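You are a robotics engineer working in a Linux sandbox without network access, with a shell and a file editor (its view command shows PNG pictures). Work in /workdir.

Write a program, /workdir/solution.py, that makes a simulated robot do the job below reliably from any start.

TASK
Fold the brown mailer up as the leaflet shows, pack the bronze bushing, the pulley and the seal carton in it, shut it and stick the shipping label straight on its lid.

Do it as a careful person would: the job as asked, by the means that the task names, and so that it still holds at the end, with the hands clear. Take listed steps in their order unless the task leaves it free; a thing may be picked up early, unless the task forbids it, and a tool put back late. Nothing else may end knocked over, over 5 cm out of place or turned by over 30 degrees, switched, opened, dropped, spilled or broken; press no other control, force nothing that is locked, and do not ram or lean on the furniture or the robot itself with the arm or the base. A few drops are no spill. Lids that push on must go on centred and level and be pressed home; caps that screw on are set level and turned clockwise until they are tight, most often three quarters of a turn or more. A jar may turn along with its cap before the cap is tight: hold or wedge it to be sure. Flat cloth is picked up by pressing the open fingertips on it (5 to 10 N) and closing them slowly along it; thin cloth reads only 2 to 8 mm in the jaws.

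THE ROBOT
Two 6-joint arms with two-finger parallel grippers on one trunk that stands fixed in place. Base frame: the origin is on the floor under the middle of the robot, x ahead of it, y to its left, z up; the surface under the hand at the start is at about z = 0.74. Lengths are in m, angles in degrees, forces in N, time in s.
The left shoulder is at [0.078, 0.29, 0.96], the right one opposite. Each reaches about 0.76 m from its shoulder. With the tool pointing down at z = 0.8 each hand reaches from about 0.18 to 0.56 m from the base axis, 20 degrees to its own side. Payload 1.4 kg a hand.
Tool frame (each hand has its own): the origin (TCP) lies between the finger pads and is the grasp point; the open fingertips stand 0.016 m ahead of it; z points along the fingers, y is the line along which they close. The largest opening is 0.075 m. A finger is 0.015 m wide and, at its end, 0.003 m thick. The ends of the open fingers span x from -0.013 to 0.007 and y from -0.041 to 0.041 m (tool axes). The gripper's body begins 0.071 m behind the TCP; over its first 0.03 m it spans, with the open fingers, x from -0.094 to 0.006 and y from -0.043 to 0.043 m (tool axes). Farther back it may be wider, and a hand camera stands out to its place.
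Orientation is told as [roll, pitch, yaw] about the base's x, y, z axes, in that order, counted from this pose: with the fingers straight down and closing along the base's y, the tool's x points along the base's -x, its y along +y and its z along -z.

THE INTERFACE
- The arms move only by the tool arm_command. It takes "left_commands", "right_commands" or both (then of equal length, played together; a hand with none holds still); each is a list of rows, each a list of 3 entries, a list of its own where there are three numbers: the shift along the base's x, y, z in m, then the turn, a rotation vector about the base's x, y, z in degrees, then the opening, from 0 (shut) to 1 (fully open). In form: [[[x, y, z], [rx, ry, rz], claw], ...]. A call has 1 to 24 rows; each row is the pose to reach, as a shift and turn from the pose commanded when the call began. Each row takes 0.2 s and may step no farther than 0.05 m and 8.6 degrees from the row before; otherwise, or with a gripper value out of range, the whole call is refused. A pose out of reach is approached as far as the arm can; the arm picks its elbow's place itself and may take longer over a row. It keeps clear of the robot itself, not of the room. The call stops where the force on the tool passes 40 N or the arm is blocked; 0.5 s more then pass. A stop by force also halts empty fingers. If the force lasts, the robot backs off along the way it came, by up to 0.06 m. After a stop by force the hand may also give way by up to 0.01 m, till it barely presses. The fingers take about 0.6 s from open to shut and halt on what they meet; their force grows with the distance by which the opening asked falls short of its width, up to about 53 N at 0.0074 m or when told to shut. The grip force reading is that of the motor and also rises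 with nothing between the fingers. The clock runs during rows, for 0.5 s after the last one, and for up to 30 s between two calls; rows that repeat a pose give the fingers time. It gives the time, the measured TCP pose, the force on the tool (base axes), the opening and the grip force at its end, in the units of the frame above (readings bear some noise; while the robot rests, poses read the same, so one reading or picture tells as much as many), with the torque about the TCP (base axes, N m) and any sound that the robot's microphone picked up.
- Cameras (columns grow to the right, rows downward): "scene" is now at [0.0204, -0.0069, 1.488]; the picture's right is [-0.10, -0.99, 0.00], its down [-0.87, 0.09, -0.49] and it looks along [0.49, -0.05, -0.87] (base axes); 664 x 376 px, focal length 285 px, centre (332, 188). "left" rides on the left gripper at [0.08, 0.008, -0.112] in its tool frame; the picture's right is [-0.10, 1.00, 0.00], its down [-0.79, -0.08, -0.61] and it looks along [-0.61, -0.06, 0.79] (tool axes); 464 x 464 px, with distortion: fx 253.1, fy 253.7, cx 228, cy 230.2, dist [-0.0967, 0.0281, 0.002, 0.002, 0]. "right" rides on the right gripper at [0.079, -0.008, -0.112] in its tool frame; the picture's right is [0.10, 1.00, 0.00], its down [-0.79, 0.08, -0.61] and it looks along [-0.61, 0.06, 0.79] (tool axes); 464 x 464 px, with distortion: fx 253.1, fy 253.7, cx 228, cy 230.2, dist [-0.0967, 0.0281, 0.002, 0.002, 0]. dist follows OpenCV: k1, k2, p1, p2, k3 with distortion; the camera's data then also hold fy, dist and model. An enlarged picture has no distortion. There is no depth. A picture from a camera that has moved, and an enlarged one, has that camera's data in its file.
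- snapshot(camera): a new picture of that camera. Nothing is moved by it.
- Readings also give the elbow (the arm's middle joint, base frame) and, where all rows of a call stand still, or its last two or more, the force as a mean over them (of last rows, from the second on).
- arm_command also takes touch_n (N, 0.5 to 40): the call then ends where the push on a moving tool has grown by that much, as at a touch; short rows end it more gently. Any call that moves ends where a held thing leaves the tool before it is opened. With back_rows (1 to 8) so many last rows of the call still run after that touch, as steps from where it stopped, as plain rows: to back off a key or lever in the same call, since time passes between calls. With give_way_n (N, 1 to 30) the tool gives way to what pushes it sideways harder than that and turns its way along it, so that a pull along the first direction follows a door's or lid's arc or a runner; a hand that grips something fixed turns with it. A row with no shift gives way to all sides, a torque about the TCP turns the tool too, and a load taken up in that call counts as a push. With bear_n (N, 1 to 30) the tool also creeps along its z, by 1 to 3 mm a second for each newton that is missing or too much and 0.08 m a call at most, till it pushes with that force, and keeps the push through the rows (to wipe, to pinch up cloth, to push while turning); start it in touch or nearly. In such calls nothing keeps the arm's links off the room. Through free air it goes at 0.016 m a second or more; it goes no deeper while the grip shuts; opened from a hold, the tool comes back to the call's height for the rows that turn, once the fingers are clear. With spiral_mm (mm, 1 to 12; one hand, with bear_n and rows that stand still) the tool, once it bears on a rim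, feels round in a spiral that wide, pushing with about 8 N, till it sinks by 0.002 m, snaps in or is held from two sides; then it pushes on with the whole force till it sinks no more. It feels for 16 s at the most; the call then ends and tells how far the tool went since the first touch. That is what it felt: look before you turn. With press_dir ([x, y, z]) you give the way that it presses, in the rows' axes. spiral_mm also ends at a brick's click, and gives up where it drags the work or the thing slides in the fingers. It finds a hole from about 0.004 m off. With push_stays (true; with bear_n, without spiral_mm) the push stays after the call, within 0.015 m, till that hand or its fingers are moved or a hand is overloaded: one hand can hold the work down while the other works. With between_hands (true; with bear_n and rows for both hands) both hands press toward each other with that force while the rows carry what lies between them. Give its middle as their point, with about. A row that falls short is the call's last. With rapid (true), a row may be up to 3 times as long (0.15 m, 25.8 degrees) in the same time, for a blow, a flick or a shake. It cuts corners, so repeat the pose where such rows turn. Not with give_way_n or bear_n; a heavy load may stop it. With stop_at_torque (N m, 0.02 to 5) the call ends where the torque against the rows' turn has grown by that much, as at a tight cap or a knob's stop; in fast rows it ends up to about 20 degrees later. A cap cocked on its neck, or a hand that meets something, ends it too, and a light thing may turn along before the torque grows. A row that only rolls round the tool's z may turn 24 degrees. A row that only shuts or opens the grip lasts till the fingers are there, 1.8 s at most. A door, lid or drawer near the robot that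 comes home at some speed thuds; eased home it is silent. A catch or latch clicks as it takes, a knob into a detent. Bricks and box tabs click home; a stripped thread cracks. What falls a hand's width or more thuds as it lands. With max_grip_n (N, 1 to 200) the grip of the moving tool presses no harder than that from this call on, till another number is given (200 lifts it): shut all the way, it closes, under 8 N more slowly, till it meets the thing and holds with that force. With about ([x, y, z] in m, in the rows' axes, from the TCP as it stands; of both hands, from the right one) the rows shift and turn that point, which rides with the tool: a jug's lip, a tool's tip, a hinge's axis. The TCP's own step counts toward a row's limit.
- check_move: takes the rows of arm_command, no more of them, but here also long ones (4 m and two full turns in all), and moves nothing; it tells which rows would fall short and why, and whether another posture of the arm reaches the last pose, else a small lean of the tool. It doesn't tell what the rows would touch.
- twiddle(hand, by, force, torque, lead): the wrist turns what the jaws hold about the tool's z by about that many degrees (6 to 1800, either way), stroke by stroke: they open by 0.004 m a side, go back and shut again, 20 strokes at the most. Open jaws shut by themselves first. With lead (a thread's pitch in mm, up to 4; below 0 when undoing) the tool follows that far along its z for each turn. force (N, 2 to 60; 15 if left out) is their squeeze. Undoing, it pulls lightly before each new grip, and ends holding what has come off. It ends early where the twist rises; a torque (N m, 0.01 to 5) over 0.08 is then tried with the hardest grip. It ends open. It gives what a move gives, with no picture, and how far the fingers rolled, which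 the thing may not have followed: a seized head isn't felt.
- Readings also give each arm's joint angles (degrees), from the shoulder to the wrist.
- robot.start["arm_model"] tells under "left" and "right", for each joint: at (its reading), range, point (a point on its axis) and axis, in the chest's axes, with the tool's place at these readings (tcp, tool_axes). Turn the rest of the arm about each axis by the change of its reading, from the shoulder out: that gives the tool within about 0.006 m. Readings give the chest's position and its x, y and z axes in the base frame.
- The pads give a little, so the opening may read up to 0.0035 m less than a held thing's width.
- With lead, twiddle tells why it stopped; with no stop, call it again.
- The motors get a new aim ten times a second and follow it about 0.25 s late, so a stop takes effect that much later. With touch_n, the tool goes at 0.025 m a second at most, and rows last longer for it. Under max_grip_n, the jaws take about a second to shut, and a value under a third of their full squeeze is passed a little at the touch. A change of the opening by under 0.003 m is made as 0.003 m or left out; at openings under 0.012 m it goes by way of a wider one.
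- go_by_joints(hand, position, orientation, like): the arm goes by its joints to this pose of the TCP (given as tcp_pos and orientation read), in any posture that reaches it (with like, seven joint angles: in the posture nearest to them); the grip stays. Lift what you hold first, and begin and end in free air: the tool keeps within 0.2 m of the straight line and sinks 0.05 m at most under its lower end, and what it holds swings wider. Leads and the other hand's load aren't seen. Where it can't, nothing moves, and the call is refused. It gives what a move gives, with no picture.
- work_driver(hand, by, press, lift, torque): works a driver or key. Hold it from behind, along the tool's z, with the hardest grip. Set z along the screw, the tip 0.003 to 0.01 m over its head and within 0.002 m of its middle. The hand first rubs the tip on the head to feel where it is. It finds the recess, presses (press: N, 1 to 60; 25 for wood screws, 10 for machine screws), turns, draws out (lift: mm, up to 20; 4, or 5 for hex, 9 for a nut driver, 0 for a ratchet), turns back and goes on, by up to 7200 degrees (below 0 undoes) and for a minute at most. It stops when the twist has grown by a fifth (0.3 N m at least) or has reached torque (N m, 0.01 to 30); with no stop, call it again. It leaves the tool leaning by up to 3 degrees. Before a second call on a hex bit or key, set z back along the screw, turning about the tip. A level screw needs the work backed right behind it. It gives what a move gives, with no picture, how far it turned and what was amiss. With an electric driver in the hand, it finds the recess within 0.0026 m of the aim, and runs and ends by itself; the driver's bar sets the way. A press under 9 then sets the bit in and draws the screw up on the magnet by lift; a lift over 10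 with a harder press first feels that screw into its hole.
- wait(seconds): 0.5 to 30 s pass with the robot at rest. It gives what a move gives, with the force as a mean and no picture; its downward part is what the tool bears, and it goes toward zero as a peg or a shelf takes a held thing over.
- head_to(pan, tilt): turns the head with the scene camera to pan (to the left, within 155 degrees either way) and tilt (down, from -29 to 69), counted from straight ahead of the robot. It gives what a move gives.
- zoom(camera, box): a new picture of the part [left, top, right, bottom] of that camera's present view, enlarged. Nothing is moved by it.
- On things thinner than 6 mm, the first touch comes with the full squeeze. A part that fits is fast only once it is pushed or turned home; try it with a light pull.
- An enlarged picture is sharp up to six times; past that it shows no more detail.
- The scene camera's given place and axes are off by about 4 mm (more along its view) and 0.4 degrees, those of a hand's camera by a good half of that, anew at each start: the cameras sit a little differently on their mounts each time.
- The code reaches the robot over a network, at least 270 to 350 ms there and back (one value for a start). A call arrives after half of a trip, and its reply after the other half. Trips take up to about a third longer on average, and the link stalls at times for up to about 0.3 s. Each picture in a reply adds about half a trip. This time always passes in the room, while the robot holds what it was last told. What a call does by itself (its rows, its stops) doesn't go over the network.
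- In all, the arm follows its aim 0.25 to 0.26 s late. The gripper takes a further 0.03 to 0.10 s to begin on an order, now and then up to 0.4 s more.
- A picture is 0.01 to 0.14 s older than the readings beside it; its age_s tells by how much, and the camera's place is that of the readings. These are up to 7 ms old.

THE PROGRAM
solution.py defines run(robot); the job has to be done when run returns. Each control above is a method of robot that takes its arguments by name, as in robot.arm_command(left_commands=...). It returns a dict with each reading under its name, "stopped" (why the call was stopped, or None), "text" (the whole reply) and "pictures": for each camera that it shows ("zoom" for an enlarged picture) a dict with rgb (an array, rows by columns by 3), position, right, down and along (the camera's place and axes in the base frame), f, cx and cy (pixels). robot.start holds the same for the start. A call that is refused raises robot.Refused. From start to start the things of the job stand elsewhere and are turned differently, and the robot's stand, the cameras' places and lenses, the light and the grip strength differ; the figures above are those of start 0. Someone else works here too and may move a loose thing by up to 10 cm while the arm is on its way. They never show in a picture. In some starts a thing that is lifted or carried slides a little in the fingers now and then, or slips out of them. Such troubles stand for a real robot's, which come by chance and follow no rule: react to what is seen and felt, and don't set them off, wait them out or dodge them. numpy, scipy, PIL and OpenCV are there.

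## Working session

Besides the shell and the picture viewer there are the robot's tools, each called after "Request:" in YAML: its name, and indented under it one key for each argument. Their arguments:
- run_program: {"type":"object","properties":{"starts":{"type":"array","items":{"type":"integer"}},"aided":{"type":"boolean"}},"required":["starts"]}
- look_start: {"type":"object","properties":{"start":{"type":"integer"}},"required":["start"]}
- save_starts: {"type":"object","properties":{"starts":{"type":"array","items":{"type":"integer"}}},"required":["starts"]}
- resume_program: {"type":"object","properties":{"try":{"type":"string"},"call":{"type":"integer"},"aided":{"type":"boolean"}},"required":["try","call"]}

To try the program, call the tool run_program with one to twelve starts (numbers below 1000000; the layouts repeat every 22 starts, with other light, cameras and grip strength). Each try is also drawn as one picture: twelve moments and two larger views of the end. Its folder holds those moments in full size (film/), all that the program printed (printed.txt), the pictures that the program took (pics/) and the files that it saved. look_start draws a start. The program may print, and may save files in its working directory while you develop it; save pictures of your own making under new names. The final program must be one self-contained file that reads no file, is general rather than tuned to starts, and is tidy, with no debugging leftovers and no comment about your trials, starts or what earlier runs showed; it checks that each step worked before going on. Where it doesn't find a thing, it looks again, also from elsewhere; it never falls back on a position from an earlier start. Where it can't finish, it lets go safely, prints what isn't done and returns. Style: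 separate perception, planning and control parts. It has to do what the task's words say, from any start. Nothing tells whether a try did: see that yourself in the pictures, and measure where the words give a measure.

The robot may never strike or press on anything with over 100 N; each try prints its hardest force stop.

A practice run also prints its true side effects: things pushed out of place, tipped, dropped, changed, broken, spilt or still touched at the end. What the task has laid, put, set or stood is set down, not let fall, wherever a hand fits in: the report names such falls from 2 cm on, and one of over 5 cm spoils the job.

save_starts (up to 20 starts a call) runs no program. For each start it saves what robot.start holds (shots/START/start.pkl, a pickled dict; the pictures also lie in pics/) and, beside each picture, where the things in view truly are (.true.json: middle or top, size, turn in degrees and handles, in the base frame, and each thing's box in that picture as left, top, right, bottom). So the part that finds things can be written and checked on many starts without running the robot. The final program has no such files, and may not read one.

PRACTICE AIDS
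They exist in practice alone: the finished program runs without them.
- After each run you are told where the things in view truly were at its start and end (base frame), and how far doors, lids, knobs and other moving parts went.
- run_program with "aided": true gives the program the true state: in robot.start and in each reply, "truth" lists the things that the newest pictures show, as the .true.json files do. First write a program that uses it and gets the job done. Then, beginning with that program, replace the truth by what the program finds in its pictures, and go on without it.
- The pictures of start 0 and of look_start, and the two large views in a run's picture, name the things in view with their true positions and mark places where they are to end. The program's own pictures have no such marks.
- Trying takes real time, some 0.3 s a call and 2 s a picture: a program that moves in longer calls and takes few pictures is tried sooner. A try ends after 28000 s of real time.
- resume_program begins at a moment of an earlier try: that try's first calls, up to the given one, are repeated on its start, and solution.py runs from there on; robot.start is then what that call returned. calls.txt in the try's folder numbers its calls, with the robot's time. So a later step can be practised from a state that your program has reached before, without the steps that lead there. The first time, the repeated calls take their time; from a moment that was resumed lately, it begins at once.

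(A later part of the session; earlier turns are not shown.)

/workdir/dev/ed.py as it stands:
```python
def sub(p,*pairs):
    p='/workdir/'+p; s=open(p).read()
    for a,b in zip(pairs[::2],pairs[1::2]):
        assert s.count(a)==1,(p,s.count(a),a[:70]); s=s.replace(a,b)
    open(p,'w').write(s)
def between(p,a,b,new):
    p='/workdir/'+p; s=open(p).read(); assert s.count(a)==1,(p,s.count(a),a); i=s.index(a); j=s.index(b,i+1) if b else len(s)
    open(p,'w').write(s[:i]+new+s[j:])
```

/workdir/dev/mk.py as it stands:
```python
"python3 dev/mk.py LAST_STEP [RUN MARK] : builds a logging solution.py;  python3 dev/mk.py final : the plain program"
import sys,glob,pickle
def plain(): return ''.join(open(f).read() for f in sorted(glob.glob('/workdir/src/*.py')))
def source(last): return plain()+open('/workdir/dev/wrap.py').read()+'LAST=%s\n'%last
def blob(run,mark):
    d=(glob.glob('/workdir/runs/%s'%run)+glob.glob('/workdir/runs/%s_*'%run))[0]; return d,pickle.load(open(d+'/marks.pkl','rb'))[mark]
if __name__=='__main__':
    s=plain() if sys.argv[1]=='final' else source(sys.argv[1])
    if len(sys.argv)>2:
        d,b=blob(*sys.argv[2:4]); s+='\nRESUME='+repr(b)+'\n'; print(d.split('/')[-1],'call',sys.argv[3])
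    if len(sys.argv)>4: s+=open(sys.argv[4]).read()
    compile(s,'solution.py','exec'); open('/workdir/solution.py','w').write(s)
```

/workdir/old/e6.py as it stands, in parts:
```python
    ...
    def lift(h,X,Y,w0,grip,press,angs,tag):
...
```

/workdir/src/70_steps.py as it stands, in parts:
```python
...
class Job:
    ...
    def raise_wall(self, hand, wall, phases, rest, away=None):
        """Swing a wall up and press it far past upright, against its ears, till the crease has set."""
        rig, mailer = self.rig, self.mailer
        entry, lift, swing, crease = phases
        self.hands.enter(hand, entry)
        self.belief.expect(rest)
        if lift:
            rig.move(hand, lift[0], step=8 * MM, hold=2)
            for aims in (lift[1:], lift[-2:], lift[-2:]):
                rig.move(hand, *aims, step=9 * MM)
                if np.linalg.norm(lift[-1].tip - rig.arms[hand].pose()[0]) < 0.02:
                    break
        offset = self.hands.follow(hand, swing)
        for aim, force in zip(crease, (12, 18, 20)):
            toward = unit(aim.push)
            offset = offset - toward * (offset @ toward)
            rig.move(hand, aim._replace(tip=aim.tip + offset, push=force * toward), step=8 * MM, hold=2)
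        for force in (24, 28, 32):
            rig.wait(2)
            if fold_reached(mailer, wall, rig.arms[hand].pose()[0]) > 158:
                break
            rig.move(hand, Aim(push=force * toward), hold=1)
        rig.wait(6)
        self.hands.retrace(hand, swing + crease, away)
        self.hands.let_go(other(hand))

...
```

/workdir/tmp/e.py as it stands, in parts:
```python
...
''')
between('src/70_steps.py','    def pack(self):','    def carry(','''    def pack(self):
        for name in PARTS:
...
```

```bash
cd /workdir; for r in runs/119_start* runs/120_start* runs/126_start*; do echo -n "$(basename $r | sed s/_start/:/) "; sed -n '/> the back wall/,/== folding the ears/p' $r/log.txt | grep -o '\(look\|glance\) p[0-9]* [0-9]*s ([-0-9,]*' | sed 's/\(.\).* (.*,/\1/' | tr '\n' ' '; echo; done | paste - - ; grep -n "lag" dev/wrap.py | cut -c1-300; sed -n '/def play/,/def move/p' src/50_rig.py
```

```text
119:113 g-57 g-57 l-57 g-57 g-57 l-56 	119:132 g-59 g-59 l-57 g-57 g-57 l-56 
119:206 g-59 g-59 l-58 g-58 g-58 l-58 	119:21 g-58 g-58 l-59 g-59 g-59 l-58 
119:213 g-57 g-57 l-57 g-57 g-57 l-50 	119:217 g-58 g-58 l-58 g-58 g-58 l-57 
119:221 g-57 g-57 l-57 g-57 g-57 l-56 	119:222 g-59 g-59 l-60 g-60 g-60 l-60 
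119:229 g-60 g-60 l-59 g-59 g-59 l-59 	119:231 g-58 g-58 l-58 g-58 g-58 l-57 
119:236 g-60 g-60 l-59 g-59 g-59 l-59 	119:240 g-58 g-58 l-57 g-57 g-57 l-57 
120:224 g-59 g-59 l-59 g-59 g-59 l-59 	120:225 g-59 g-59 l-59 g-59 g-59 l-58 
120:226 g-60 g-60 l-59 g-59 g-59 l-59 	120:227 g-58 g-58 l-58 g-58 g-58 l-57 
120:230 g-61 g-61 l-61 g-61 g-61 l-60 	120:232 g-59 g-59 l-59 g-59 g-59 l-58 
120:233 g-60 g-60 l-59 g-59 g-59 l-59 	120:234 g-56 g-56 l-56 g-56 g-56 l-50 
120:237 g-56 g-56 l-56 g-56 g-56 l-56 	120:238 g-57 g-57 l-57 g-57 g-57 l-39 
120:241 g-59 g-59 l-56 g-56 g-56 l-56 	120:242 g-57 g-57 l-57 g-57 g-57 l-57 
126:113 g-59 g-59 l-59 g-59 g-59 l-58 	126:132 g-59 g-59 l-59 g-59 g-59 l-58 
126:213 g-58 g-58 l-58 g-58 g-58 l-41 	126:231 g-58 g-58 l-58 g-58 g-58 l-57 
126:232 g-58 g-58 l-46 g-46 g-53 g-55 g-55 g-61 l-61 g-61 g-61 l-61 g-61 g-61 l-60 	126:233 g-58 g-58 l-58 g-58 g-58 l-38 
126:518 g-59 g-59 l-59 g-59 g-59 l-58 	126:524 g-57 g-57 l-57 g-57 g-57 l-52 
67:            out.append('%s %s lag%s F%s w%.0f' % (h[0], f(M.axes.T @ (p - M.origin) * 1e3), f(M.axes.T @ (a.aim().tip - p) * 1e3), f(M.axes.T @ a.force), a.width * 1e3))
    def play(self, rows, hold=0, may_slip=0, **options):
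        """Run rows for one or both hands, then rest for some more."""
        count = max(map(len, rows.values())) + hold
        rows = {hand: self.led(hand_rows + hand_rows[-1:] * (count - len(hand_rows))) for hand, hand_rows in rows.items()}
        steps = self.shortened([self.arms[hand] for hand in rows], zip(*rows.values()))
        while steps:
            part, steps = steps[:ROWS_PER_CALL], steps[ROWS_PER_CALL:]
            done = [[self.arms[hand].row for hand in rows]] + part
            reply = self.send(dict(zip(rows, zip(*part))), options)
            trouble = reply["stopped"] or next((f"{key}: {reply[key]}" for key in reply if "reach" in key), None)
            if trouble:
                number = min(row_of(trouble), len(part))
                left = dict(zip(rows, map(list, zip(*done[number:] + steps))))
                left = {hand: left.get(hand, [arm.row]) for hand, arm in self.arms.items()}
                for hand, row in zip(rows, done[number - 1]):
                    self.arms[hand].row = row
                for hand in self.arms if reply["stopped"] else rows:
                    self.arms[hand].stay_here()
                if may_slip and "held thing left" in trouble:
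                    return self.play(left, 1, may_slip - 1, **options)
                raise Stopped(trouble)
        return reply

    def send(self, rows, options):
        commands = {
            hand + "_commands": [
                [*(v.tolist() for v in self.arms[hand].step_between(self.arms[hand].row, row)), float(np.clip(row.width / JAW_SPAN, 0, 1))]
                for row in hand_rows
            ]
            for hand, hand_rows in rows.items()
        }
        reply = self.call("arm_command", **commands, **options)
        for hand, hand_rows in rows.items():
            self.arms[hand].row = hand_rows[-1]
        return reply

    @staticmethod
    def led(rows):
        """The same rows with the slow wrist joints commanded a little early."""
        return [a._replace(command=a.command + WRIST_DELAY * (b.wanted - a.wanted)) for a, b in zip(rows, rows[1:] + rows[-1:])]

    @staticmethod
    def shortened(arms, steps):
        """The same steps, with those divided that are longer than the robot allows."""
        result, last = [], [arm.row for arm in arms]
        for step in steps:
            sizes = [arm.step_between(a, b) for arm, a, b in zip(arms, last, step)]
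            count = 1 + int(max(max(np.linalg.norm(shift) / 0.046, np.linalg.norm(swing) / 8.0) for shift, swing in sizes))
            for share in np.arange(1, count + 1) / count:
                result.append([b._replace(command=a.command + share * (b.command - a.command)) for a, b in zip(last, step)])
            last = step
        return result

    def move_together(self, paths, step=20 * MM, spin=5.0, hold=0, **options):
```

```bash
cd /workdir; python3 - <<'EOF'
import sys; sys.path.insert(0,'dev')
from ed import sub
sub('src/70_steps.py','''            for aims in (lift[1:], lift[-2:], lift[-2:]):
''','''            for aims in (lift[1:], lift[-2:], lift[-2:]):  # a fingertip that is held up goes back and comes again
''')
EOF
python3 dev/mk.py final; python3 -m pyflakes solution.py 2>&1 | head; awk 'length>135' solution.py | wc -l; grep -n "open(\|pickle\|truth" solution.py | grep -v "self.open\|hands.open\|def open" | head; wc -l solution.py; rm -rf old/src_127; cp -r src old/src_127; cp solution.py old/final_127.py; diff old/final_124.py solution.py | grep '^>' | cut -c1-150
```

```text
python3.13: No module named pyflakes
13
3429 solution.py
>     """How lit card looks to one camera."""
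>     return contrast, Colours(*(np.median(image[contrast > 0.9]) for image in (view.light, view.warmth, view.yellow)))
> def colours_of_blank(belief, view):
>     """The colours along the rim of the flat blank, whose place is known."""
>     points = np.vstack([RIM_POINT - depth * RIM_NORMAL for depth in (0.01, 0.02)]) @ mailer.axes.T + mailer.origin
>     pixels = camera.project(points[~hidden_by_balls(camera.position, points, balls, 0.01)])
>     values = np.array([read(image, pixels[camera.shows(pixels)]) for image in (view.light, view.warmth, view.yellow)])
>     return Colours(*np.median(values[:, values[1] > belief.colours[view.name].warmth - 0.22], axis=1))
>     yellow = view.yellow - colours.yellow - 0.2 * (view.warmth - colours.warmth)  # wood is less yellow for its warmth
>     yellow = np.clip((yellow + 0.06) / 0.027, -1, 1)
>     def support(self, state):
>         """How well the picture bears a state out: 1 if its whole silhouette is card, -1 if it is table."""
>         mask = silhouette(self.belief.mailer(state), self.camera)
>         return (self.evidence * mask).sum() / max(mask.sum(), 1)
> 
>                 self.belief.colours["scene"] = colours_of_blank(self.belief, view)
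>             return colours_of_blank(self.belief, view)
>             if search.misfit(state) < 400 and search.camera.shows(search.camera.project(corners_of(belief.mailer(state))), 0).all():
>         if search.support(state) < 0.4:
>     """Entry, lift, swing and over-bending: the finger goes under the tuck flap and the lid to the wall.
> 
>     A leading corner would catch in the tuck flap's crease, so the finger crosses that on its flat back, like a ski.
>     """
>         backs = ATTITUDES[:, :, 0]
>         gliding = ATTITUDES[(backs @ mailer.way(0, -sin(81), cos(81)) > 0.75) & (backs @ mailer.way(0, cos(81), sin(81)) < 0.05)]
>         lift[-2:] = [touch._replace(attitudes=gliding) for touch in lift[-2:]]
>             for aims in (lift[1:], lift[-2:], lift[-2:]):  # a fingertip that is held up goes back and comes again
>                 rig.move(hand, *aims, step=9 * MM)
>                 if np.linalg.norm(lift[-1].tip - rig.arms[hand].pose()[0]) < 0.02:
>                     break
```

Request:
run_program:
  starts: [626,627,628,629,630,631,632,633,634,635,636,637]

```text
start 626: the program ran to its end; ended at 2180 s after 940 calls; force stops 0; side effects: none; picture: runs/127_start626/film.png
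truly, at the start (base frame, m): brown mailer middle [0.492, 0.094, 0.741], turned -76.0 degrees; bronze bushing middle [0.465, 0.484, 0.749], turned 74.0 degrees; brown mailer inside top [0.496, 0.095, 0.743], turned -76.0 degrees; pulley middle [0.456, 0.389, 0.748], turned -90.0 degrees; seal carton middle [0.572, 0.316, 0.748], turned 110.0 degrees; brown mailer right front ear middle [0.441, -0.036, 0.741], turned to -0.0 degrees (shut 90.0, open 0.0); brown mailer front wall middle [0.412, 0.073, 0.741], turned to 0.0 degrees (shut 90.0, open 0.0); brown mailer left front ear middle [0.385, 0.182, 0.741], turned to -0.0 degrees (shut 90.0, open 0.0); brown mailer right outer wall middle [0.523, -0.028, 0.741], turned to -0.0 degrees (shut 90.0, open 0.0); brown mailer right wall top middle [0.532, -0.061, 0.741], turned to -0.0 degrees (shut 90.0, open 0.0); brown mailer right inner wall middle [0.54, -0.094, 0.741], turned to -0.0 degrees (shut 90.0, open 0.0); brown mailer left outer wall middle [0.461, 0.215, 0.741], turned to -0.0 degrees (shut 90.0, open 0.0); brown mailer right back ear middle [0.599, 0.005, 0.741], turned to 0.0 degrees (shut 90.0, open 0.0); brown mailer left wall top middle [0.453, 0.248, 0.741], turned to -0.0 degrees (shut 90.0, open 0.0); brown mailer back wall middle [0.573, 0.114, 0.741], turned to -0.0 degrees (shut 90.0, open 0.0); brown mailer left inner wall middle [0.444, 0.281, 0.741], turned to -0.0 degrees (shut 90.0, open 0.0)
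truly, at the end (base frame, m): brown mailer middle [0.396, 0.033, 0.741], turned -89.0 degrees; bronze bushing middle [0.401, 0.081, 0.752], turned 61.0 degrees; shipping label middle [0.398, 0.009, 0.804], turned -90.0 degrees; brown mailer left wall top middle [0.395, 0.123, 0.805], turned to 81.5 degrees (shut 90.0, open 0.0); brown mailer left outer wall middle [0.395, 0.126, 0.773], turned to 89.6 degrees (shut 90.0, open 0.0)
truly, parts that move: brown mailer right front ear turns from 90 (shut) to 0 (open) degrees: -0 at the start, -78 to 172 on the way, 89.5 at the end; brown mailer front wall turns from 90 (shut) to 0 (open) degrees: 0 at the start, 0 to 162.7 on the way, 89.2 at the end; brown mailer left front ear turns from 90 (shut) to 0 (open) degrees: -0 at the start, -78 to 172 on the way, 89.5 at the end; brown mailer right outer wall turns from 90 (shut) to 0 (open) degrees: -0 at the start, -0.1 to 90.6 on the way, 89.6 at the end; brown mailer right wall top turns from 90 (shut) to 0 (open) degrees: -0 at the start, -0.1 to 98.1 on the way, 80.8 at the end; brown mailer right inner wall turns from 90 (shut) to 0 (open) degrees: -0 at the start, -0 to 110.7 on the way, 98.4 at the end; brown mailer left outer wall turns from 90 (shut) to 0 (open) degrees: -0 at the start, -0.1 to 90.6 on the way, 89.6 at the end; brown mailer right back ear turns from 90 (shut) to 0 (open) degrees: 0 at the start, -37.3 to 172 on the way, 89.5 at the end
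Trouble with setting the seal carton aside: the seal carton is not square in the grip
Trouble with the left front ear: left hand out of reach, approached as far as the arm can: row 1 (row 1: the arm would meet the other arm; short by 0.01 m and 2.0 degrees)
The mailer is folded, packed, shut and labelled.

start 627: the program ran to its end; ended at 2182 s after 929 calls; force stops 1, the hardest at 40 N; side effects: none; picture: runs/127_start627/film.png
truly, at the start (base frame, m): brown mailer middle [0.482, 0.039, 0.741], turned 132.0 degrees; bronze bushing middle [0.516, 0.287, 0.749], turned 23.0 degrees; brown mailer inside top [0.479, 0.037, 0.743], turned 132.0 degrees; pulley middle [0.554, 0.414, 0.748], turned 35.0 degrees; seal carton middle [0.586, 0.19, 0.748], turned 10.0 degrees; shipping label middle [0.448, -0.339, 0.815], turned -124.0 degrees; brown mailer lid middle [0.359, -0.07, 0.741], turned to -0.0 degrees (shut 90.0, open 0.0); brown mailer tuck flap middle [0.301, -0.122, 0.741], turned to -0.0 degrees (shut 90.0, open 0.0); brown mailer right lid wing middle [0.29, 0.009, 0.741], turned to 0.0 degrees (shut 90.0, open 0.0); brown mailer back wall middle [0.42, -0.016, 0.741], turned to -0.0 degrees (shut 90.0, open 0.0); brown mailer left lid wing middle [0.429, -0.148, 0.741], turned to 0.0 degrees (shut 90.0, open 0.0); brown mailer right back ear middle [0.346, 0.069, 0.741], turned to 0.0 degrees (shut 90.0, open 0.0); brown mailer left back ear middle [0.496, -0.099, 0.741], turned to 0.0 degrees (shut 90.0, open 0.0); brown mailer right outer wall middle [0.399, 0.133, 0.741], turned to -0.0 degrees (shut 90.0, open 0.0); brown mailer right wall top middle [0.376, 0.159, 0.741], turned to -0.0 degrees (shut 90.0, open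 0.0); brown mailer left outer wall middle [0.565, -0.054, 0.741], turned to -0.0 degrees (shut 90.0, open 0.0)
truly, at the end (base frame, m): bronze bushing middle [0.402, 0.086, 0.752], turned 30.0 degrees; shipping label middle [0.407, 0.008, 0.804], turned -93.0 degrees; label feeder middle [0.488, -0.366, 0.777], turned -124.0 degrees; brown mailer left wall top middle [0.403, 0.124, 0.805], turned to 80.8 degrees (shut 90.0, open 0.0); brown mailer left outer wall middle [0.403, 0.128, 0.773], turned to 89.6 degrees (shut 90.0, open 0.0)
truly, parts that move: brown mailer lid turns from 90 (shut) to 0 (open) degrees: -0 at the start, -65.7 to 91.5 on the way, 91.5 at the end; brown mailer tuck flap turns from 90 (shut) to 0 (open) degrees: -0 at the start, -0 to 136.3 on the way, 88.1 at the end; brown mailer right lid wing turns from 90 (shut) to 0 (open) degrees: 0 at the start, 0 to 172 on the way, 96.4 at the end; brown mailer back wall turns from 90 (shut) to 0 (open) degrees: -0 at the start, -0.1 to 158.1 on the way, 91.1 at the end; brown mailer left lid wing turns from 90 (shut) to 0 (open) degrees: 0 at the start, 0 to 172 on the way, 96.6 at the end; brown mailer right back ear turns from 90 (shut) to 0 (open) degrees: 0 at the start, -68.4 to 172 on the way, 89.5 at the end; brown mailer left back ear turns from 90 (shut) to 0 (open) degrees: 0 at the start, -65 to 172 on the way, 89.5 at the end; brown mailer right outer wall turns from 90 (shut) to 0 (open) degrees: -0 at the start, -0.1 to 90.6 on the way, 89.6 at the end
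Trouble with dragging the blank: stopped in row 13 (left hand): the force on the tool passed its limit at 40 N (the readings are from after the stop); the commanded pose is now the measured one
Trouble with the left side wall: the left hand is held up
The mailer is folded, packed, shut and labelled.

start 628: the program ran to its end; ended at 2332 s after 963 calls; force stops 1, the hardest at 40 N; side effects: none; picture: runs/127_start628/film.png
truly, at the start (base frame, m): brown mailer middle [0.36, -0.036, 0.741], turned 145.0 degrees; bronze bushing middle [0.378, 0.181, 0.749], turned 32.0 degrees; brown mailer inside top [0.357, -0.039, 0.743], turned 145.0 degrees; pulley middle [0.43, 0.25, 0.748], turned -78.0 degrees; seal carton middle [0.493, 0.109, 0.748], turned 172.0 degrees; shipping label middle [0.379, -0.43, 0.815], turned -58.0 degrees; brown mailer right front ear middle [0.315, 0.096, 0.741], turned to -0.0 degrees (shut 90.0, open 0.0); brown mailer back wall middle [0.312, -0.104, 0.741], turned to -0.0 degrees (shut 90.0, open 0.0); brown mailer lid middle [0.265, -0.17, 0.741], turned to -0.0 degrees (shut 90.0, open 0.0); brown mailer front wall middle [0.407, 0.032, 0.741], turned to 0.0 degrees (shut 90.0, open 0.0); brown mailer left lid wing middle [0.351, -0.23, 0.741], turned to 0.0 degrees (shut 90.0, open 0.0); brown mailer right outer wall middle [0.257, 0.036, 0.741], turned to -0.0 degrees (shut 90.0, open 0.0); brown mailer left back ear middle [0.405, -0.167, 0.741], turned to 0.0 degrees (shut 90.0, open 0.0); brown mailer right wall top middle [0.229, 0.056, 0.741], turned to -0.0 degrees (shut 90.0, open 0.0); brown mailer tuck flap middle [0.22, -0.234, 0.741], turned to -0.0 degrees (shut 90.0, open 0.0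); brown mailer right lid wing middle [0.179, -0.109, 0.741], turned to 0.0 degrees (shut 90.0, open 0.0)
truly, at the end (base frame, m): brown mailer middle [0.415, 0.033, 0.741], turned -76.0 degrees; bronze bushing middle [0.399, 0.082, 0.752], turned 69.0 degrees; shipping label middle [0.423, 0.014, 0.804], turned -75.0 degrees; label feeder middle [0.42, -0.405, 0.777], turned -58.0 degrees; brown mailer left wall top middle [0.392, 0.121, 0.805], turned to 80.3 degrees (shut 90.0, open 0.0); brown mailer left outer wall middle [0.391, 0.124, 0.773], turned to 89.6 degrees (shut 90.0, open 0.0)
truly, parts that move: brown mailer right front ear turns from 90 (shut) to 0 (open) degrees: -0 at the start, -78.6 to 172 on the way, 89.5 at the end; brown mailer back wall turns from 90 (shut) to 0 (open) degrees: -0 at the start, -0.1 to 158.1 on the way, 91.1 at the end; brown mailer lid turns from 90 (shut) to 0 (open) degrees: -0 at the start, -67.3 to 91.5 on the way, 91.5 at the end; brown mailer front wall turns from 90 (shut) to 0 (open) degrees: 0 at the start, 0 to 162.9 on the way, 89.3 at the end; brown mailer left lid wing turns from 90 (shut) to 0 (open) degrees: 0 at the start, 0 to 172 on the way, 93.7 at the end; brown mailer right outer wall turns from 90 (shut) to 0 (open) degrees: -0 at the start, -0.1 to 90.6 on the way, 89.6 at the end; brown mailer left back ear turns from 90 (shut) to 0 (open) degrees: 0 at the start, -64.2 to 172 on the way, 89.5 at the end; brown mailer right wall top turns from 90 (shut) to 0 (open) degrees: -0 at the start, -0.1 to 98.1 on the way, 79.8 at the end
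Trouble with dragging the blank: the left hand cannot reach [0.529 0.141 0.743]
Trouble with dragging the blank: stopped in row 11 (left hand): the force on the tool passed its limit at 40 N (the readings are from after the stop); the commanded pose is now the measured one
Trouble with dragging the blank: the left hand cannot reach [0.595 0.106 0.743]
Trouble with packing the seal carton: the seal carton is not square in the grip
The mailer is folded, packed, shut and labelled.

start 629: the program ran to its end; ended at 2121 s after 934 calls; force stops 0; side effects: none; picture: runs/127_start629/film.png
truly, at the start (base frame, m): brown mailer middle [0.472, -0.017, 0.741], turned -102.0 degrees; bronze bushing middle [0.622, 0.335, 0.749], turned 112.0 degrees; brown mailer inside top [0.476, -0.018, 0.743], turned -102.0 degrees; pulley middle [0.439, 0.241, 0.748], turned 146.0 degrees; seal carton middle [0.596, 0.231, 0.748], turned -82.0 degrees; shipping label middle [0.499, -0.423, 0.815], turned -94.0 degrees; label feeder middle [0.547, -0.426, 0.777], turned -94.0 degrees; brown mailer right inner wall middle [0.43, -0.206, 0.741], turned to -0.0 degrees (shut 90.0, open 0.0); brown mailer right wall top middle [0.438, -0.173, 0.741], turned to -0.0 degrees (shut 90.0, open 0.0); brown mailer right front ear middle [0.368, -0.109, 0.741], turned to -0.0 degrees (shut 90.0, open 0.0); brown mailer right outer wall middle [0.445, -0.139, 0.741], turned to -0.0 degrees (shut 90.0, open 0.0)
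truly, at the end (base frame, m): brown mailer middle [0.402, 0.031, 0.741], turned -93.0 degrees; bronze bushing middle [0.405, 0.086, 0.752], turned 78.0 degrees; shipping label middle [0.403, 0.007, 0.804], turned -94.0 degrees; label feeder middle [0.547, -0.426, 0.777], turned -94.0 degrees; brown mailer left wall top middle [0.406, 0.121, 0.805], turned to 81.2 degrees (shut 90.0, open 0.0); brown mailer left outer wall middle [0.406, 0.125, 0.773], turned to 89.6 degrees (shut 90.0, open 0.0)
truly, parts that move: brown mailer right inner wall turns from 90 (shut) to 0 (open) degrees: -0 at the start, -0 to 110.8 on the way, 99.1 at the end; brown mailer right wall top turns from 90 (shut) to 0 (open) degrees: -0 at the start, -0.7 to 98.5 on the way, 80.1 at the end; brown mailer right front ear turns from 90 (shut) to 0 (open) degrees: -0 at the start, -78.8 to 172 on the way, 89.5 at the end; brown mailer right outer wall turns from 90 (shut) to 0 (open) degrees: -0 at the start, -0.1 to 90.6 on the way, 89.6 at the end; brown mailer left front ear turns from 90 (shut) to 0 (open) degrees: -0 at the start, -78.8 to 172 on the way, 89.5 at the end; brown mailer left inner wall turns from 90 (shut) to 0 (open) degrees: -0 at the start, -0.1 to 110.5 on the way, 98.1 at the end; brown mailer left wall top turns from 90 (shut) to 0 (open) degrees: -0 at the start, -0.4 to 98.7 on the way, 81.2 at the end; brown mailer left outer wall turns from 90 (shut) to 0 (open) degrees: -0 at the start, -0.1 to 90.6 on the way, 89.6 at the end
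Trouble with taking the label: stopped in row 2 (right hand): the held thing left the tool; the commanded pose is now the measured one
Trouble with taking the label: stopped in row 2 (right hand): the held thing left the tool; the commanded pose is now the measured one
The mailer is folded, packed, shut and labelled.

start 630: the program ran to its end; ended at 2200 s after 975 calls; force stops 0; side effects: none; picture: runs/127_start630/film.png
truly, at the start (base frame, m): brown mailer middle [0.425, -0.04, 0.741], turned -87.0 degrees; bronze bushing middle [0.616, 0.253, 0.749], turned 130.0 degrees; brown mailer inside top [0.429, -0.04, 0.743], turned -87.0 degrees; pulley middle [0.391, 0.333, 0.748], turned -80.0 degrees; seal carton middle [0.477, 0.256, 0.748], turned 62.0 degrees; shipping label middle [0.513, -0.358, 0.815], turned -93.0 degrees; brown mailer right inner wall middle [0.435, -0.233, 0.741], turned to -0.0 degrees (shut 90.0, open 0.0); label feeder middle [0.561, -0.36, 0.777], turned -93.0 degrees; brown mailer right wall top middle [0.433, -0.2, 0.741], turned to -0.0 degrees (shut 90.0, open 0.0); brown mailer right front ear middle [0.349, -0.157, 0.741], turned to -0.0 degrees (shut 90.0, open 0.0); brown mailer right outer wall middle [0.432, -0.165, 0.741], turned to -0.0 degrees (shut 90.0, open 0.0); brown mailer left inner wall middle [0.414, 0.154, 0.741], turned to -0.0 degrees (shut 90.0, open 0.0); brown mailer right back ear middle [0.512, -0.148, 0.741], turned to 0.0 degrees (shut 90.0, open 0.0)
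truly, at the end (base frame, m): brown mailer middle [0.395, 0.026, 0.741], turned -92.0 degrees; bronze bushing middle [0.414, 0.076, 0.752], turned 121.0 degrees; shipping label middle [0.398, 0.004, 0.804], turned -92.0 degrees; label feeder middle [0.561, -0.36, 0.777], turned -93.0 degrees; brown mailer left wall top middle [0.397, 0.116, 0.805], turned to 80.9 degrees (shut 90.0, open 0.0)
truly, parts that move: brown mailer right inner wall turns from 90 (shut) to 0 (open) degrees: -0 at the start, -0.1 to 110.2 on the way, 97.1 at the end; brown mailer right wall top turns from 90 (shut) to 0 (open) degrees: -0 at the start, -0 to 98 on the way, 82.2 at the end; brown mailer right front ear turns from 90 (shut) to 0 (open) degrees: -0 at the start, -78.6 to 172 on the way, 89.5 at the end; brown mailer right outer wall turns from 90 (shut) to 0 (open) degrees: -0 at the start, -0.1 to 90.6 on the way, 89.6 at the end; brown mailer left inner wall turns from 90 (shut) to 0 (open) degrees: -0 at the start, -0.1 to 108.6 on the way, 98.4 at the end; brown mailer right back ear turns from 90 (shut) to 0 (open) degrees: 0 at the start, -70.1 to 172 on the way, 89.5 at the end; brown mailer left wall top turns from 90 (shut) to 0 (open) degrees: -0 at the start, -0.9 to 98 on the way, 80.9 at the end; brown mailer left front ear turns from 90 (shut) to 0 (open) degrees: -0 at the start, -78.6 to 172 on the way, 89.5 at the end
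Trouble with setting the pulley aside: the pulley is not square in the grip
Trouble with packing the bronze bushing: stopped in row 5 (left hand): the held thing left the tool; the commanded pose is now the measured one
The mailer is folded, packed, shut and labelled.

start 631: the program ran to its end; ended at 2054 s after 884 calls; force stops 1, the hardest at 40 N; side effects: none; picture: runs/127_start631/film.png
truly, at the start (base frame, m): brown mailer middle [0.461, 0.135, 0.741], turned -95.0 degrees; bronze bushing middle [0.581, 0.303, 0.749], turned 83.0 degrees; brown mailer inside top [0.465, 0.135, 0.743], turned -95.0 degrees; pulley middle [0.745, 0.274, 0.748], turned 18.0 degrees; seal carton middle [0.511, 0.436, 0.748], turned -37.0 degrees; shipping label middle [0.412, -0.253, 0.815], turned -114.0 degrees; brown mailer left front ear middle [0.39, 0.255, 0.741], turned to -0.0 degrees (shut 90.0, open 0.0); brown mailer right front ear middle [0.369, 0.031, 0.741], turned to -0.0 degrees (shut 90.0, open 0.0); brown mailer front wall middle [0.379, 0.143, 0.741], turned to 0.0 degrees (shut 90.0, open 0.0); brown mailer left outer wall middle [0.473, 0.26, 0.741], turned to -0.0 degrees (shut 90.0, open 0.0); brown mailer left wall top middle [0.476, 0.294, 0.741], turned to -0.0 degrees (shut 90.0, open 0.0); brown mailer left inner wall middle [0.479, 0.328, 0.741], turned to -0.0 degrees (shut 90.0, open 0.0); brown mailer right wall top middle [0.446, -0.024, 0.741], turned to -0.0 degrees (shut 90.0, open 0.0); brown mailer right inner wall middle [0.443, -0.058, 0.741], turned to -0.0 degrees (shut 90.0, open 0.0); brown mailer right outer wall middle [0.449, 0.011, 0.741], turned to -0.0 degrees (shut 90.0, open 0.0); brown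 mailer left back ear middle [0.553, 0.239, 0.741], turned to 0.0 degrees (shut 90.0, open 0.0)
truly, at the end (base frame, m): brown mailer middle [0.413, 0.034, 0.741], turned -91.0 degrees; bronze bushing middle [0.423, 0.085, 0.752], turned 118.0 degrees; shipping label middle [0.415, 0.012, 0.804], turned -91.0 degrees; label feeder middle [0.456, -0.273, 0.777], turned -114.0 degrees; brown mailer left wall top middle [0.414, 0.124, 0.805], turned to 81.0 degrees (shut 90.0, open 0.0)
truly, parts that move: brown mailer left front ear turns from 90 (shut) to 0 (open) degrees: -0 at the start, -78.2 to 172 on the way, 89.5 at the end; brown mailer right front ear turns from 90 (shut) to 0 (open) degrees: -0 at the start, -78.2 to 172 on the way, 89.5 at the end; brown mailer front wall turns from 90 (shut) to 0 (open) degrees: 0 at the start, 0 to 162.8 on the way, 89.3 at the end; brown mailer left outer wall turns from 90 (shut) to 0 (open) degrees: -0 at the start, -0.1 to 90.6 on the way, 89.6 at the end; brown mailer left wall top turns from 90 (shut) to 0 (open) degrees: -0 at the start, -0.7 to 98.1 on the way, 81 at the end; brown mailer left inner wall turns from 90 (shut) to 0 (open) degrees: -0 at the start, -0 to 111.1 on the way, 98.2 at the end; brown mailer right wall top turns from 90 (shut) to 0 (open) degrees: -0 at the start, -0.9 to 98.1 on the way, 84 at the end; brown mailer right inner wall turns from 90 (shut) to 0 (open) degrees: -0 at the start, -0 to 111.1 on the way, 95.3 at the end
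Trouble with the front wall: stopped in row 6 (left hand): the force on the tool passed its limit at 40 N (the readings are from after the stop); the commanded pose is now the measured one
The mailer is folded, packed, shut and labelled.

start 632: the program ran to its end; ended at 2276 s after 973 calls; force stops 0; side effects: none; picture: runs/127_start632/film.png
truly, at the start (base frame, m): brown mailer middle [0.431, 0.007, 0.741], turned -136.0 degrees; bronze bushing middle [0.496, 0.224, 0.749], turned -100.0 degrees; brown mailer inside top [0.434, 0.005, 0.743], turned -136.0 degrees; pulley middle [0.417, 0.299, 0.748], turned -156.0 degrees; seal carton middle [0.623, 0.241, 0.748], turned -107.0 degrees; brown mailer right outer wall middle [0.342, -0.08, 0.741], turned to -0.0 degrees (shut 90.0, open 0.0); brown mailer right wall top middle [0.317, -0.104, 0.741], turned to -0.0 degrees (shut 90.0, open 0.0); brown mailer right inner wall middle [0.293, -0.128, 0.741], turned to -0.0 degrees (shut 90.0, open 0.0); brown mailer right front ear middle [0.294, -0.013, 0.741], turned to -0.0 degrees (shut 90.0, open 0.0); brown mailer right back ear middle [0.408, -0.13, 0.741], turned to 0.0 degrees (shut 90.0, open 0.0); brown mailer front wall middle [0.373, 0.067, 0.741], turned to 0.0 degrees (shut 90.0, open 0.0); brown mailer back wall middle [0.489, -0.052, 0.741], turned to -0.0 degrees (shut 90.0, open 0.0); brown mailer right lid wing middle [0.471, -0.184, 0.741], turned to 0.0 degrees (shut 90.0, open 0.0); brown mailer lid middle [0.546, -0.11, 0.741], turned to -0.0 degrees (shut 90.0, open 0.0); brown mailer left front ear middle [0.455, 0.144, 0.741], turned to -0.0 degrees (shut 90.0, open 0.0); brown mailer left outer wall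 middle [0.521, 0.095, 0.741], turned to -0.0 degrees (shut 90.0, open 0.0)
truly, at the end (base frame, m): brown mailer middle [0.416, 0.035, 0.741], turned -90.0 degrees; bronze bushing middle [0.415, 0.087, 0.752], turned -104.0 degrees; shipping label middle [0.425, 0.012, 0.804], turned -92.0 degrees; brown mailer left wall top middle [0.416, 0.125, 0.805], turned to 80.6 degrees (shut 90.0, open 0.0); brown mailer left outer wall middle [0.416, 0.128, 0.773], turned to 89.6 degrees (shut 90.0, open 0.0)
truly, parts that move: brown mailer right outer wall turns from 90 (shut) to 0 (open) degrees: -0 at the start, -0.1 to 90.6 on the way, 89.6 at the end; brown mailer right wall top turns from 90 (shut) to 0 (open) degrees: -0 at the start, -0 to 98.1 on the way, 80.6 at the end; brown mailer right inner wall turns from 90 (shut) to 0 (open) degrees: -0 at the start, -0 to 110.6 on the way, 98.7 at the end; brown mailer right front ear turns from 90 (shut) to 0 (open) degrees: -0 at the start, -78.5 to 172 on the way, 89.5 at the end; brown mailer right back ear turns from 90 (shut) to 0 (open) degrees: 0 at the start, -69.3 to 172 on the way, 89.5 at the end; brown mailer front wall turns from 90 (shut) to 0 (open) degrees: 0 at the start, 0 to 162.9 on the way, 89.3 at the end; brown mailer back wall turns from 90 (shut) to 0 (open) degrees: -0 at the start, -0 to 158.3 on the way, 91.1 at the end; brown mailer right lid wing turns from 90 (shut) to 0 (open) degrees: 0 at the start, 0 to 172 on the way, 95.7 at the end
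Trouble with setting the bronze bushing aside: stopped in row 5 (left hand): the held thing left the tool; the commanded pose is now the measured one
Trouble with setting the bronze bushing aside: the bronze bushing is not square in the grip
The mailer is folded, packed, shut and labelled.

start 633: the program ran to its end; ended at 2143 s after 928 calls; force stops 1, the hardest at 41 N; side effects: none; picture: runs/127_start633/film.png
truly, at the start (base frame, m): brown mailer middle [0.355, 0.072, 0.741], turned -90.0 degrees; bronze bushing middle [0.327, 0.325, 0.749], turned 34.0 degrees; brown mailer inside top [0.359, 0.072, 0.743], turned -90.0 degrees; pulley middle [0.621, 0.294, 0.748], turned -5.0 degrees; seal carton middle [0.551, 0.303, 0.748], turned -72.0 degrees; shipping label middle [0.571, -0.268, 0.815], turned -58.0 degrees; brown mailer right front ear middle [0.273, -0.041, 0.741], turned to -0.0 degrees (shut 90.0, open 0.0); brown mailer right outer wall middle [0.355, -0.053, 0.741], turned to -0.0 degrees (shut 90.0, open 0.0); brown mailer right wall top middle [0.355, -0.088, 0.741], turned to -0.0 degrees (shut 90.0, open 0.0); brown mailer right inner wall middle [0.355, -0.122, 0.741], turned to -0.0 degrees (shut 90.0, open 0.0); brown mailer front wall middle [0.272, 0.071, 0.741], turned to -0.0 degrees (shut 90.0, open 0.0); brown mailer right back ear middle [0.436, -0.041, 0.741], turned to 0.0 degrees (shut 90.0, open 0.0); brown mailer left inner wall middle [0.354, 0.265, 0.741], turned to -0.0 degrees (shut 90.0, open 0.0); brown mailer left wall top middle [0.354, 0.231, 0.741], turned to -0.0 degrees (shut 90.0, open 0.0); brown mailer left front ear middle [0.273, 0.184, 0.741], turned to -0.0 degrees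 (shut 90.0, open 0.0); brown mailer left outer wall middle [0.354, 0.197, 0.741], turned to -0.0 degrees (shut 90.0, open 0.0)
truly, at the end (base frame, m): brown mailer middle [0.391, 0.033, 0.741], turned -89.0 degrees; bronze bushing middle [0.387, 0.082, 0.752], turned 61.0 degrees; shipping label middle [0.395, 0.012, 0.804], turned -90.0 degrees; brown mailer left wall top middle [0.39, 0.123, 0.805], turned to 80.3 degrees (shut 90.0, open 0.0); brown mailer left outer wall middle [0.39, 0.126, 0.773], turned to 89.6 degrees (shut 90.0, open 0.0); brown mailer left inner wall middle [0.39, 0.119, 0.775], turned to 98.9 degrees (shut 90.0, open 0.0)
truly, parts that move: brown mailer right front ear turns from 90 (shut) to 0 (open) degrees: -0 at the start, -78.8 to 172 on the way, 89.5 at the end; brown mailer right outer wall turns from 90 (shut) to 0 (open) degrees: -0 at the start, -0.1 to 90.6 on the way, 89.6 at the end; brown mailer right wall top turns from 90 (shut) to 0 (open) degrees: -0 at the start, -0.6 to 98 on the way, 80.5 at the end; brown mailer right inner wall turns from 90 (shut) to 0 (open) degrees: -0 at the start, -0 to 110.6 on the way, 98.8 at the end; brown mailer front wall turns from 90 (shut) to 0 (open) degrees: -0 at the start, -0 to 163.1 on the way, 89.3 at the end; brown mailer right back ear turns from 90 (shut) to 0 (open) degrees: 0 at the start, -68.4 to 172 on the way, 89.5 at the end; brown mailer left inner wall turns from 90 (shut) to 0 (open) degrees: -0 at the start, -0 to 110.5 on the way, 98.9 at the end; brown mailer left wall top turns from 90 (shut) to 0 (open) degrees: -0 at the start, -0.7 to 98 on the way, 80.3 at the end
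Trouble with setting the pulley aside: the pulley may have been moved
Trouble with dragging the blank: the right hand cannot reach [ 0.522 -0.008  0.742]
Trouble with the front wall: stopped in row 6 (left hand): the force on the tool passed its limit at 41 N (the readings are from after the stop); the commanded pose is now the measured one
The mailer is folded, packed, shut and labelled.

start 634: the program ran to its end; ended at 2060 s after 910 calls; force stops 0; side effects: none; picture: runs/127_start634/film.png
truly, at the start (base frame, m): brown mailer middle [0.447, 0.017, 0.741], turned -79.0 degrees; bronze bushing middle [0.427, 0.408, 0.749], turned 124.0 degrees; brown mailer inside top [0.451, 0.018, 0.743], turned -79.0 degrees; pulley middle [0.53, 0.365, 0.748], turned 5.0 degrees; seal carton middle [0.561, 0.281, 0.748], turned -6.0 degrees; shipping label middle [0.589, -0.223, 0.815], turned -109.0 degrees; brown mailer left inner wall middle [0.409, 0.207, 0.741], turned to -0.0 degrees (shut 90.0, open 0.0); brown mailer left wall top middle [0.415, 0.174, 0.741], turned to -0.0 degrees (shut 90.0, open 0.0); brown mailer left front ear middle [0.345, 0.111, 0.741], turned to -0.0 degrees (shut 90.0, open 0.0); brown mailer left outer wall middle [0.422, 0.14, 0.741], turned to -0.0 degrees (shut 90.0, open 0.0); brown mailer left back ear middle [0.505, 0.143, 0.741], turned to 0.0 degrees (shut 90.0, open 0.0); brown mailer right inner wall middle [0.485, -0.173, 0.741], turned to -0.0 degrees (shut 90.0, open 0.0); brown mailer front wall middle [0.366, 0.001, 0.741], turned to 0.0 degrees (shut 90.0, open 0.0); brown mailer right front ear middle [0.389, -0.109, 0.741], turned to -0.0 degrees (shut 90.0, open 0.0); brown mailer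 right wall top middle [0.478, -0.14, 0.741], turned to -0.0 degrees (shut 90.0, open 0.0); brown mailer left lid wing middle [0.587, 0.152, 0.741], turned to 0.0 degrees (shut 90.0, open 0.0)
truly, at the end (base frame, m): brown mailer middle [0.409, 0.034, 0.741], turned -90.0 degrees; bronze bushing middle [0.425, 0.09, 0.752], turned 116.0 degrees; shipping label middle [0.417, 0.009, 0.805], turned -90.0 degrees; brown mailer left wall top middle [0.408, 0.125, 0.805], turned to 82.5 degrees (shut 90.0, open 0.0)
truly, parts that move: brown mailer left inner wall turns from 90 (shut) to 0 (open) degrees: -0 at the start, -0.2 to 110.3 on the way, 96.8 at the end; brown mailer left wall top turns from 90 (shut) to 0 (open) degrees: -0 at the start, -0.8 to 98.4 on the way, 82.5 at the end; brown mailer left front ear turns from 90 (shut) to 0 (open) degrees: -0 at the start, -78.8 to 172 on the way, 89.5 at the end; brown mailer left outer wall turns from 90 (shut) to 0 (open) degrees: -0 at the start, -0.3 to 90.7 on the way, 89.6 at the end; brown mailer left back ear turns from 90 (shut) to 0 (open) degrees: 0 at the start, -64.1 to 172 on the way, 89.5 at the end; brown mailer right inner wall turns from 90 (shut) to 0 (open) degrees: -0 at the start, -0 to 110.8 on the way, 98.7 at the end; brown mailer front wall turns from 90 (shut) to 0 (open) degrees: 0 at the start, 0 to 163.1 on the way, 89.3 at the end; brown mailer right front ear turns from 90 (shut) to 0 (open) degrees: -0 at the start, -78.8 to 172 on the way, 89.5 at the end
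Trouble with packing the seal carton: the seal carton is not square in the grip
The mailer is folded, packed, shut and labelled.

start 635: the program ran to its end; ended at 2180 s after 942 calls; force stops 2, the hardest at 40 N; side effects: none; picture: runs/127_start635/film.png
truly, at the start (base frame, m): brown mailer middle [0.489, 0.12, 0.741], turned 126.0 degrees; bronze bushing middle [0.366, 0.439, 0.749], turned -31.0 degrees; brown mailer inside top [0.486, 0.117, 0.743], turned 126.0 degrees; pulley middle [0.501, 0.417, 0.748], turned 103.0 degrees; seal carton middle [0.691, 0.348, 0.748], turned -111.0 degrees; shipping label middle [0.601, -0.137, 0.815], turned -124.0 degrees; brown mailer left lid wing middle [0.419, -0.062, 0.741], turned to 0.0 degrees (shut 90.0, open 0.0); brown mailer right inner wall middle [0.374, 0.276, 0.741], turned to -0.0 degrees (shut 90.0, open 0.0); brown mailer tuck flap middle [0.294, -0.024, 0.741], turned to -0.0 degrees (shut 90.0, open 0.0); brown mailer right wall top middle [0.394, 0.248, 0.741], turned to -0.0 degrees (shut 90.0, open 0.0); label feeder middle [0.641, -0.163, 0.777], turned -124.0 degrees
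truly, at the end (base frame, m): brown mailer middle [0.398, 0.03, 0.741], turned -91.0 degrees; bronze bushing middle [0.416, 0.082, 0.752], turned -39.0 degrees; shipping label middle [0.403, 0.003, 0.804], turned -92.0 degrees; brown mailer left wall top middle [0.401, 0.12, 0.805], turned to 80.3 degrees (shut 90.0, open 0.0); brown mailer left outer wall middle [0.401, 0.123, 0.773], turned to 89.6 degrees (shut 90.0, open 0.0)
truly, parts that move: brown mailer left lid wing turns from 90 (shut) to 0 (open) degrees: 0 at the start, 0 to 172 on the way, 93.9 at the end; brown mailer right inner wall turns from 90 (shut) to 0 (open) degrees: -0 at the start, -0.1 to 109 on the way, 98.8 at the end; brown mailer tuck flap turns from 90 (shut) to 0 (open) degrees: -0 at the start, -0 to 132.2 on the way, 88.1 at the end; brown mailer right wall top turns from 90 (shut) to 0 (open) degrees: -0 at the start, -0.6 to 98.1 on the way, 80.5 at the end; brown mailer right outer wall turns from 90 (shut) to 0 (open) degrees: -0 at the start, -0.1 to 90.6 on the way, 89.6 at the end; brown mailer right front ear turns from 90 (shut) to 0 (open) degrees: -0 at the start, -78.8 to 172 on the way, 89.5 at the end; brown mailer right back ear turns from 90 (shut) to 0 (open) degrees: 0 at the start, -70.6 to 172 on the way, 89.5 at the end; brown mailer right lid wing turns from 90 (shut) to 0 (open) degrees: 0 at the start, 0 to 172 on the way, 94.9 at the end
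Trouble with dragging the blank: stopped in row 13 (left hand): the force on the tool passed its limit at 40 N (the readings are from after the stop); the commanded pose is now the measured one
Trouble with the right side wall: stopped in row 4 (left hand): the force on the tool passed its limit at 40 N (the readings are from after the stop); the commanded pose is now the measured one
The mailer is folded, packed, shut and labelled.

start 636: the program ran to its end; ended at 2087 s after 920 calls; force stops 2, the hardest at 40 N; side effects: none; picture: runs/127_start636/film.png
truly, at the start (base frame, m): brown mailer middle [0.454, -0.016, 0.741], turned -51.0 degrees; bronze bushing middle [0.544, 0.217, 0.749], turned 82.0 degrees; brown mailer inside top [0.457, -0.014, 0.743], turned -51.0 degrees; pulley middle [0.548, 0.332, 0.748], turned -159.0 degrees; seal carton middle [0.429, 0.252, 0.748], turned 4.0 degrees; shipping label middle [0.476, -0.384, 0.815], turned -94.0 degrees; brown mailer front wall middle [0.389, -0.068, 0.741], turned to 0.0 degrees (shut 90.0, open 0.0); brown mailer left front ear middle [0.32, 0.02, 0.741], turned to -0.0 degrees (shut 90.0, open 0.0); brown mailer right front ear middle [0.46, -0.155, 0.741], turned to -0.0 degrees (shut 90.0, open 0.0); brown mailer left outer wall middle [0.375, 0.081, 0.741], turned to -0.0 degrees (shut 90.0, open 0.0); brown mailer left wall top middle [0.354, 0.108, 0.741], turned to -0.0 degrees (shut 90.0, open 0.0); brown mailer right outer wall middle [0.532, -0.114, 0.741], turned to -0.0 degrees (shut 90.0, open 0.0); brown mailer left inner wall middle [0.332, 0.135, 0.741], turned to -0.0 degrees (shut 90.0, open 0.0); brown mailer right wall top middle [0.554,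 -0.141, 0.741], turned to -0.0 degrees (shut 90.0, open 0.0); brown mailer back wall middle [0.518, 0.036, 0.741], turned to -0.0 degrees (shut 90.0, open 0.0); brown mailer left back ear middle [0.447, 0.122, 0.741], turned to 0.0 degrees (shut 90.0, open 0.0)
truly, at the end (base frame, m): brown mailer middle [0.397, 0.024, 0.741], turned -94.0 degrees; bronze bushing middle [0.413, 0.077, 0.752], turned 31.0 degrees; shipping label middle [0.401, -0.001, 0.804], turned -94.0 degrees; label feeder middle [0.524, -0.388, 0.777], turned -94.0 degrees; brown mailer left wall top middle [0.404, 0.114, 0.805], turned to 79.9 degrees (shut 90.0, open 0.0)
truly, parts that move: brown mailer front wall turns from 90 (shut) to 0 (open) degrees: 0 at the start, 0 to 162.7 on the way, 89.2 at the end; brown mailer left front ear turns from 90 (shut) to 0 (open) degrees: -0 at the start, -77.8 to 172 on the way, 89.5 at the end; brown mailer right front ear turns from 90 (shut) to 0 (open) degrees: -0 at the start, -77.8 to 172 on the way, 89.5 at the end; brown mailer left outer wall turns from 90 (shut) to 0 (open) degrees: -0 at the start, -0.1 to 90.6 on the way, 89.6 at the end; brown mailer left wall top turns from 90 (shut) to 0 (open) degrees: -0 at the start, -0.7 to 98.1 on the way, 79.9 at the end; brown mailer right outer wall turns from 90 (shut) to 0 (open) degrees: -0 at the start, -0.1 to 90.6 on the way, 89.6 at the end; brown mailer left inner wall turns from 90 (shut) to 0 (open) degrees: -0 at the start, -0.2 to 111 on the way, 99.3 at the end; brown mailer right wall top turns from 90 (shut) to 0 (open) degrees: -0 at the start, -0.7 to 98.1 on the way, 81.2 at the end
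Trouble with setting the bronze bushing aside: the bronze bushing is not square in the grip
Trouble with dragging the blank: stopped in row 8 (left hand): the force on the tool passed its limit at 40 N (the readings are from after the stop); the commanded pose is now the measured one
Trouble with dragging the blank: stopped in row 7 (left hand): the force on the tool passed its limit at 40 N (the readings are from after the stop); the commanded pose is now the measured one
The mailer is folded, packed, shut and labelled.

start 637: the program ran to its end; ended at 2380 s after 1023 calls; force stops 1, the hardest at 54 N; side effects: none; picture: runs/127_start637/film.png
truly, at the start (base frame, m): brown mailer middle [0.494, -0.152, 0.741], turned 26.0 degrees; bronze bushing middle [0.505, 0.259, 0.749], turned 156.0 degrees; brown mailer inside top [0.493, -0.149, 0.743], turned 26.0 degrees; pulley middle [0.532, 0.158, 0.748], turned 57.0 degrees; seal carton middle [0.312, 0.337, 0.748], turned 2.0 degrees; shipping label middle [0.389, -0.375, 0.815], turned -84.0 degrees; label feeder middle [0.436, -0.37, 0.777], turned -84.0 degrees; brown mailer left inner wall middle [0.32, -0.237, 0.741], turned to -0.0 degrees (shut 90.0, open 0.0); brown mailer left front ear middle [0.429, -0.275, 0.741], turned to -0.0 degrees (shut 90.0, open 0.0); brown mailer left wall top middle [0.351, -0.222, 0.741], turned to -0.0 degrees (shut 90.0, open 0.0); brown mailer left outer wall middle [0.382, -0.207, 0.741], turned to -0.0 degrees (shut 90.0, open 0.0); brown mailer left back ear middle [0.357, -0.128, 0.741], turned to 0.0 degrees (shut 90.0, open 0.0)
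truly, at the end (base frame, m): brown mailer middle [0.474, 0.034, 0.741], turned -107.0 degrees; bronze bushing middle [0.485, 0.087, 0.752], turned 165.0 degrees; shipping label middle [0.473, 0.01, 0.804], turned -108.0 degrees; label feeder middle [0.437, -0.37, 0.777], turned -84.0 degrees
truly, parts that move: brown mailer left inner wall turns from 90 (shut) to 0 (open) degrees: -0 at the start, -0.1 to 110.2 on the way, 98.7 at the end; brown mailer left front ear turns from 90 (shut) to 0 (open) degrees: -0 at the start, -78.6 to 172 on the way, 89.5 at the end; brown mailer left wall top turns from 90 (shut) to 0 (open) degrees: -0 at the start, -0.3 to 98.5 on the way, 80.5 at the end; brown mailer left outer wall turns from 90 (shut) to 0 (open) degrees: -0 at the start, -0.2 to 90.6 on the way, 89.6 at the end; brown mailer left back ear turns from 90 (shut) to 0 (open) degrees: 0 at the start, -63.3 to 172 on the way, 89.5 at the end; brown mailer tuck flap turns from 90 (shut) to 0 (open) degrees: -0 at the start, -0 to 136.5 on the way, 88.1 at the end; brown mailer lid turns from 90 (shut) to 0 (open) degrees: -0 at the start, -66.2 to 91.5 on the way, 91.5 at the end; brown mailer right lid wing turns from 90 (shut) to 0 (open) degrees: 0 at the start, 0 to 172 on the way, 96.7 at the end
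Trouble with the front wall: stopped in row 12 (left hand): the force on the tool passed its limit at 54 N (the readings are from after the stop); the commanded pose is now the measured one
The mailer is folded, packed, shut and labelled.
```

```bash
cd /workdir; cat dev/ends.py; python3 dev/ends.py 127
```

```text
import sys,glob,os
from PIL import Image,ImageDraw
run=sys.argv[1]; ds=sorted(glob.glob('/workdir/runs/%s_start*'%run)); W,H=330,250
m=Image.new('RGB',(W*6,H*((len(ds)+2)//3)))
for k,d in enumerate(ds):
    fs=sorted(glob.glob(d+'/pics/*.png'),key=lambda f:int(os.path.basename(f).split('_')[0]))
    r=max(i for i,f in enumerate(fs) if f.endswith('_left.png'))
    nums=[int(os.path.basename(f).split('_')[0]) for f in fs]
    j=max(i for i in range(r+3,len(fs)) if nums[i]-nums[i-3]==3 and not any(f.endswith('_right.png') for f in fs[r:i+1]))
    for c,f in enumerate((fs[j-1],fs[-2])):
        im=Image.open(f).convert('RGB'); im.thumbnail((W,H)); ImageDraw.Draw(im).text((3,3),d.split('start')[-1],fill='yellow')
        m.paste(im,((k%3*2+c)*W,k//3*H))
m.save('/workdir/tmp/a.png')
Traceback (most recent call last):
  File "/workdir/dev/ends.py", line 9, in <module>
    j=max(i for i in range(r+3,len(fs)) if nums[i]-nums[i-3]==3 and not any(f.endswith('_right.png') for f in fs[r:i+1]))
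ValueError: max() iterable argument is empty
```

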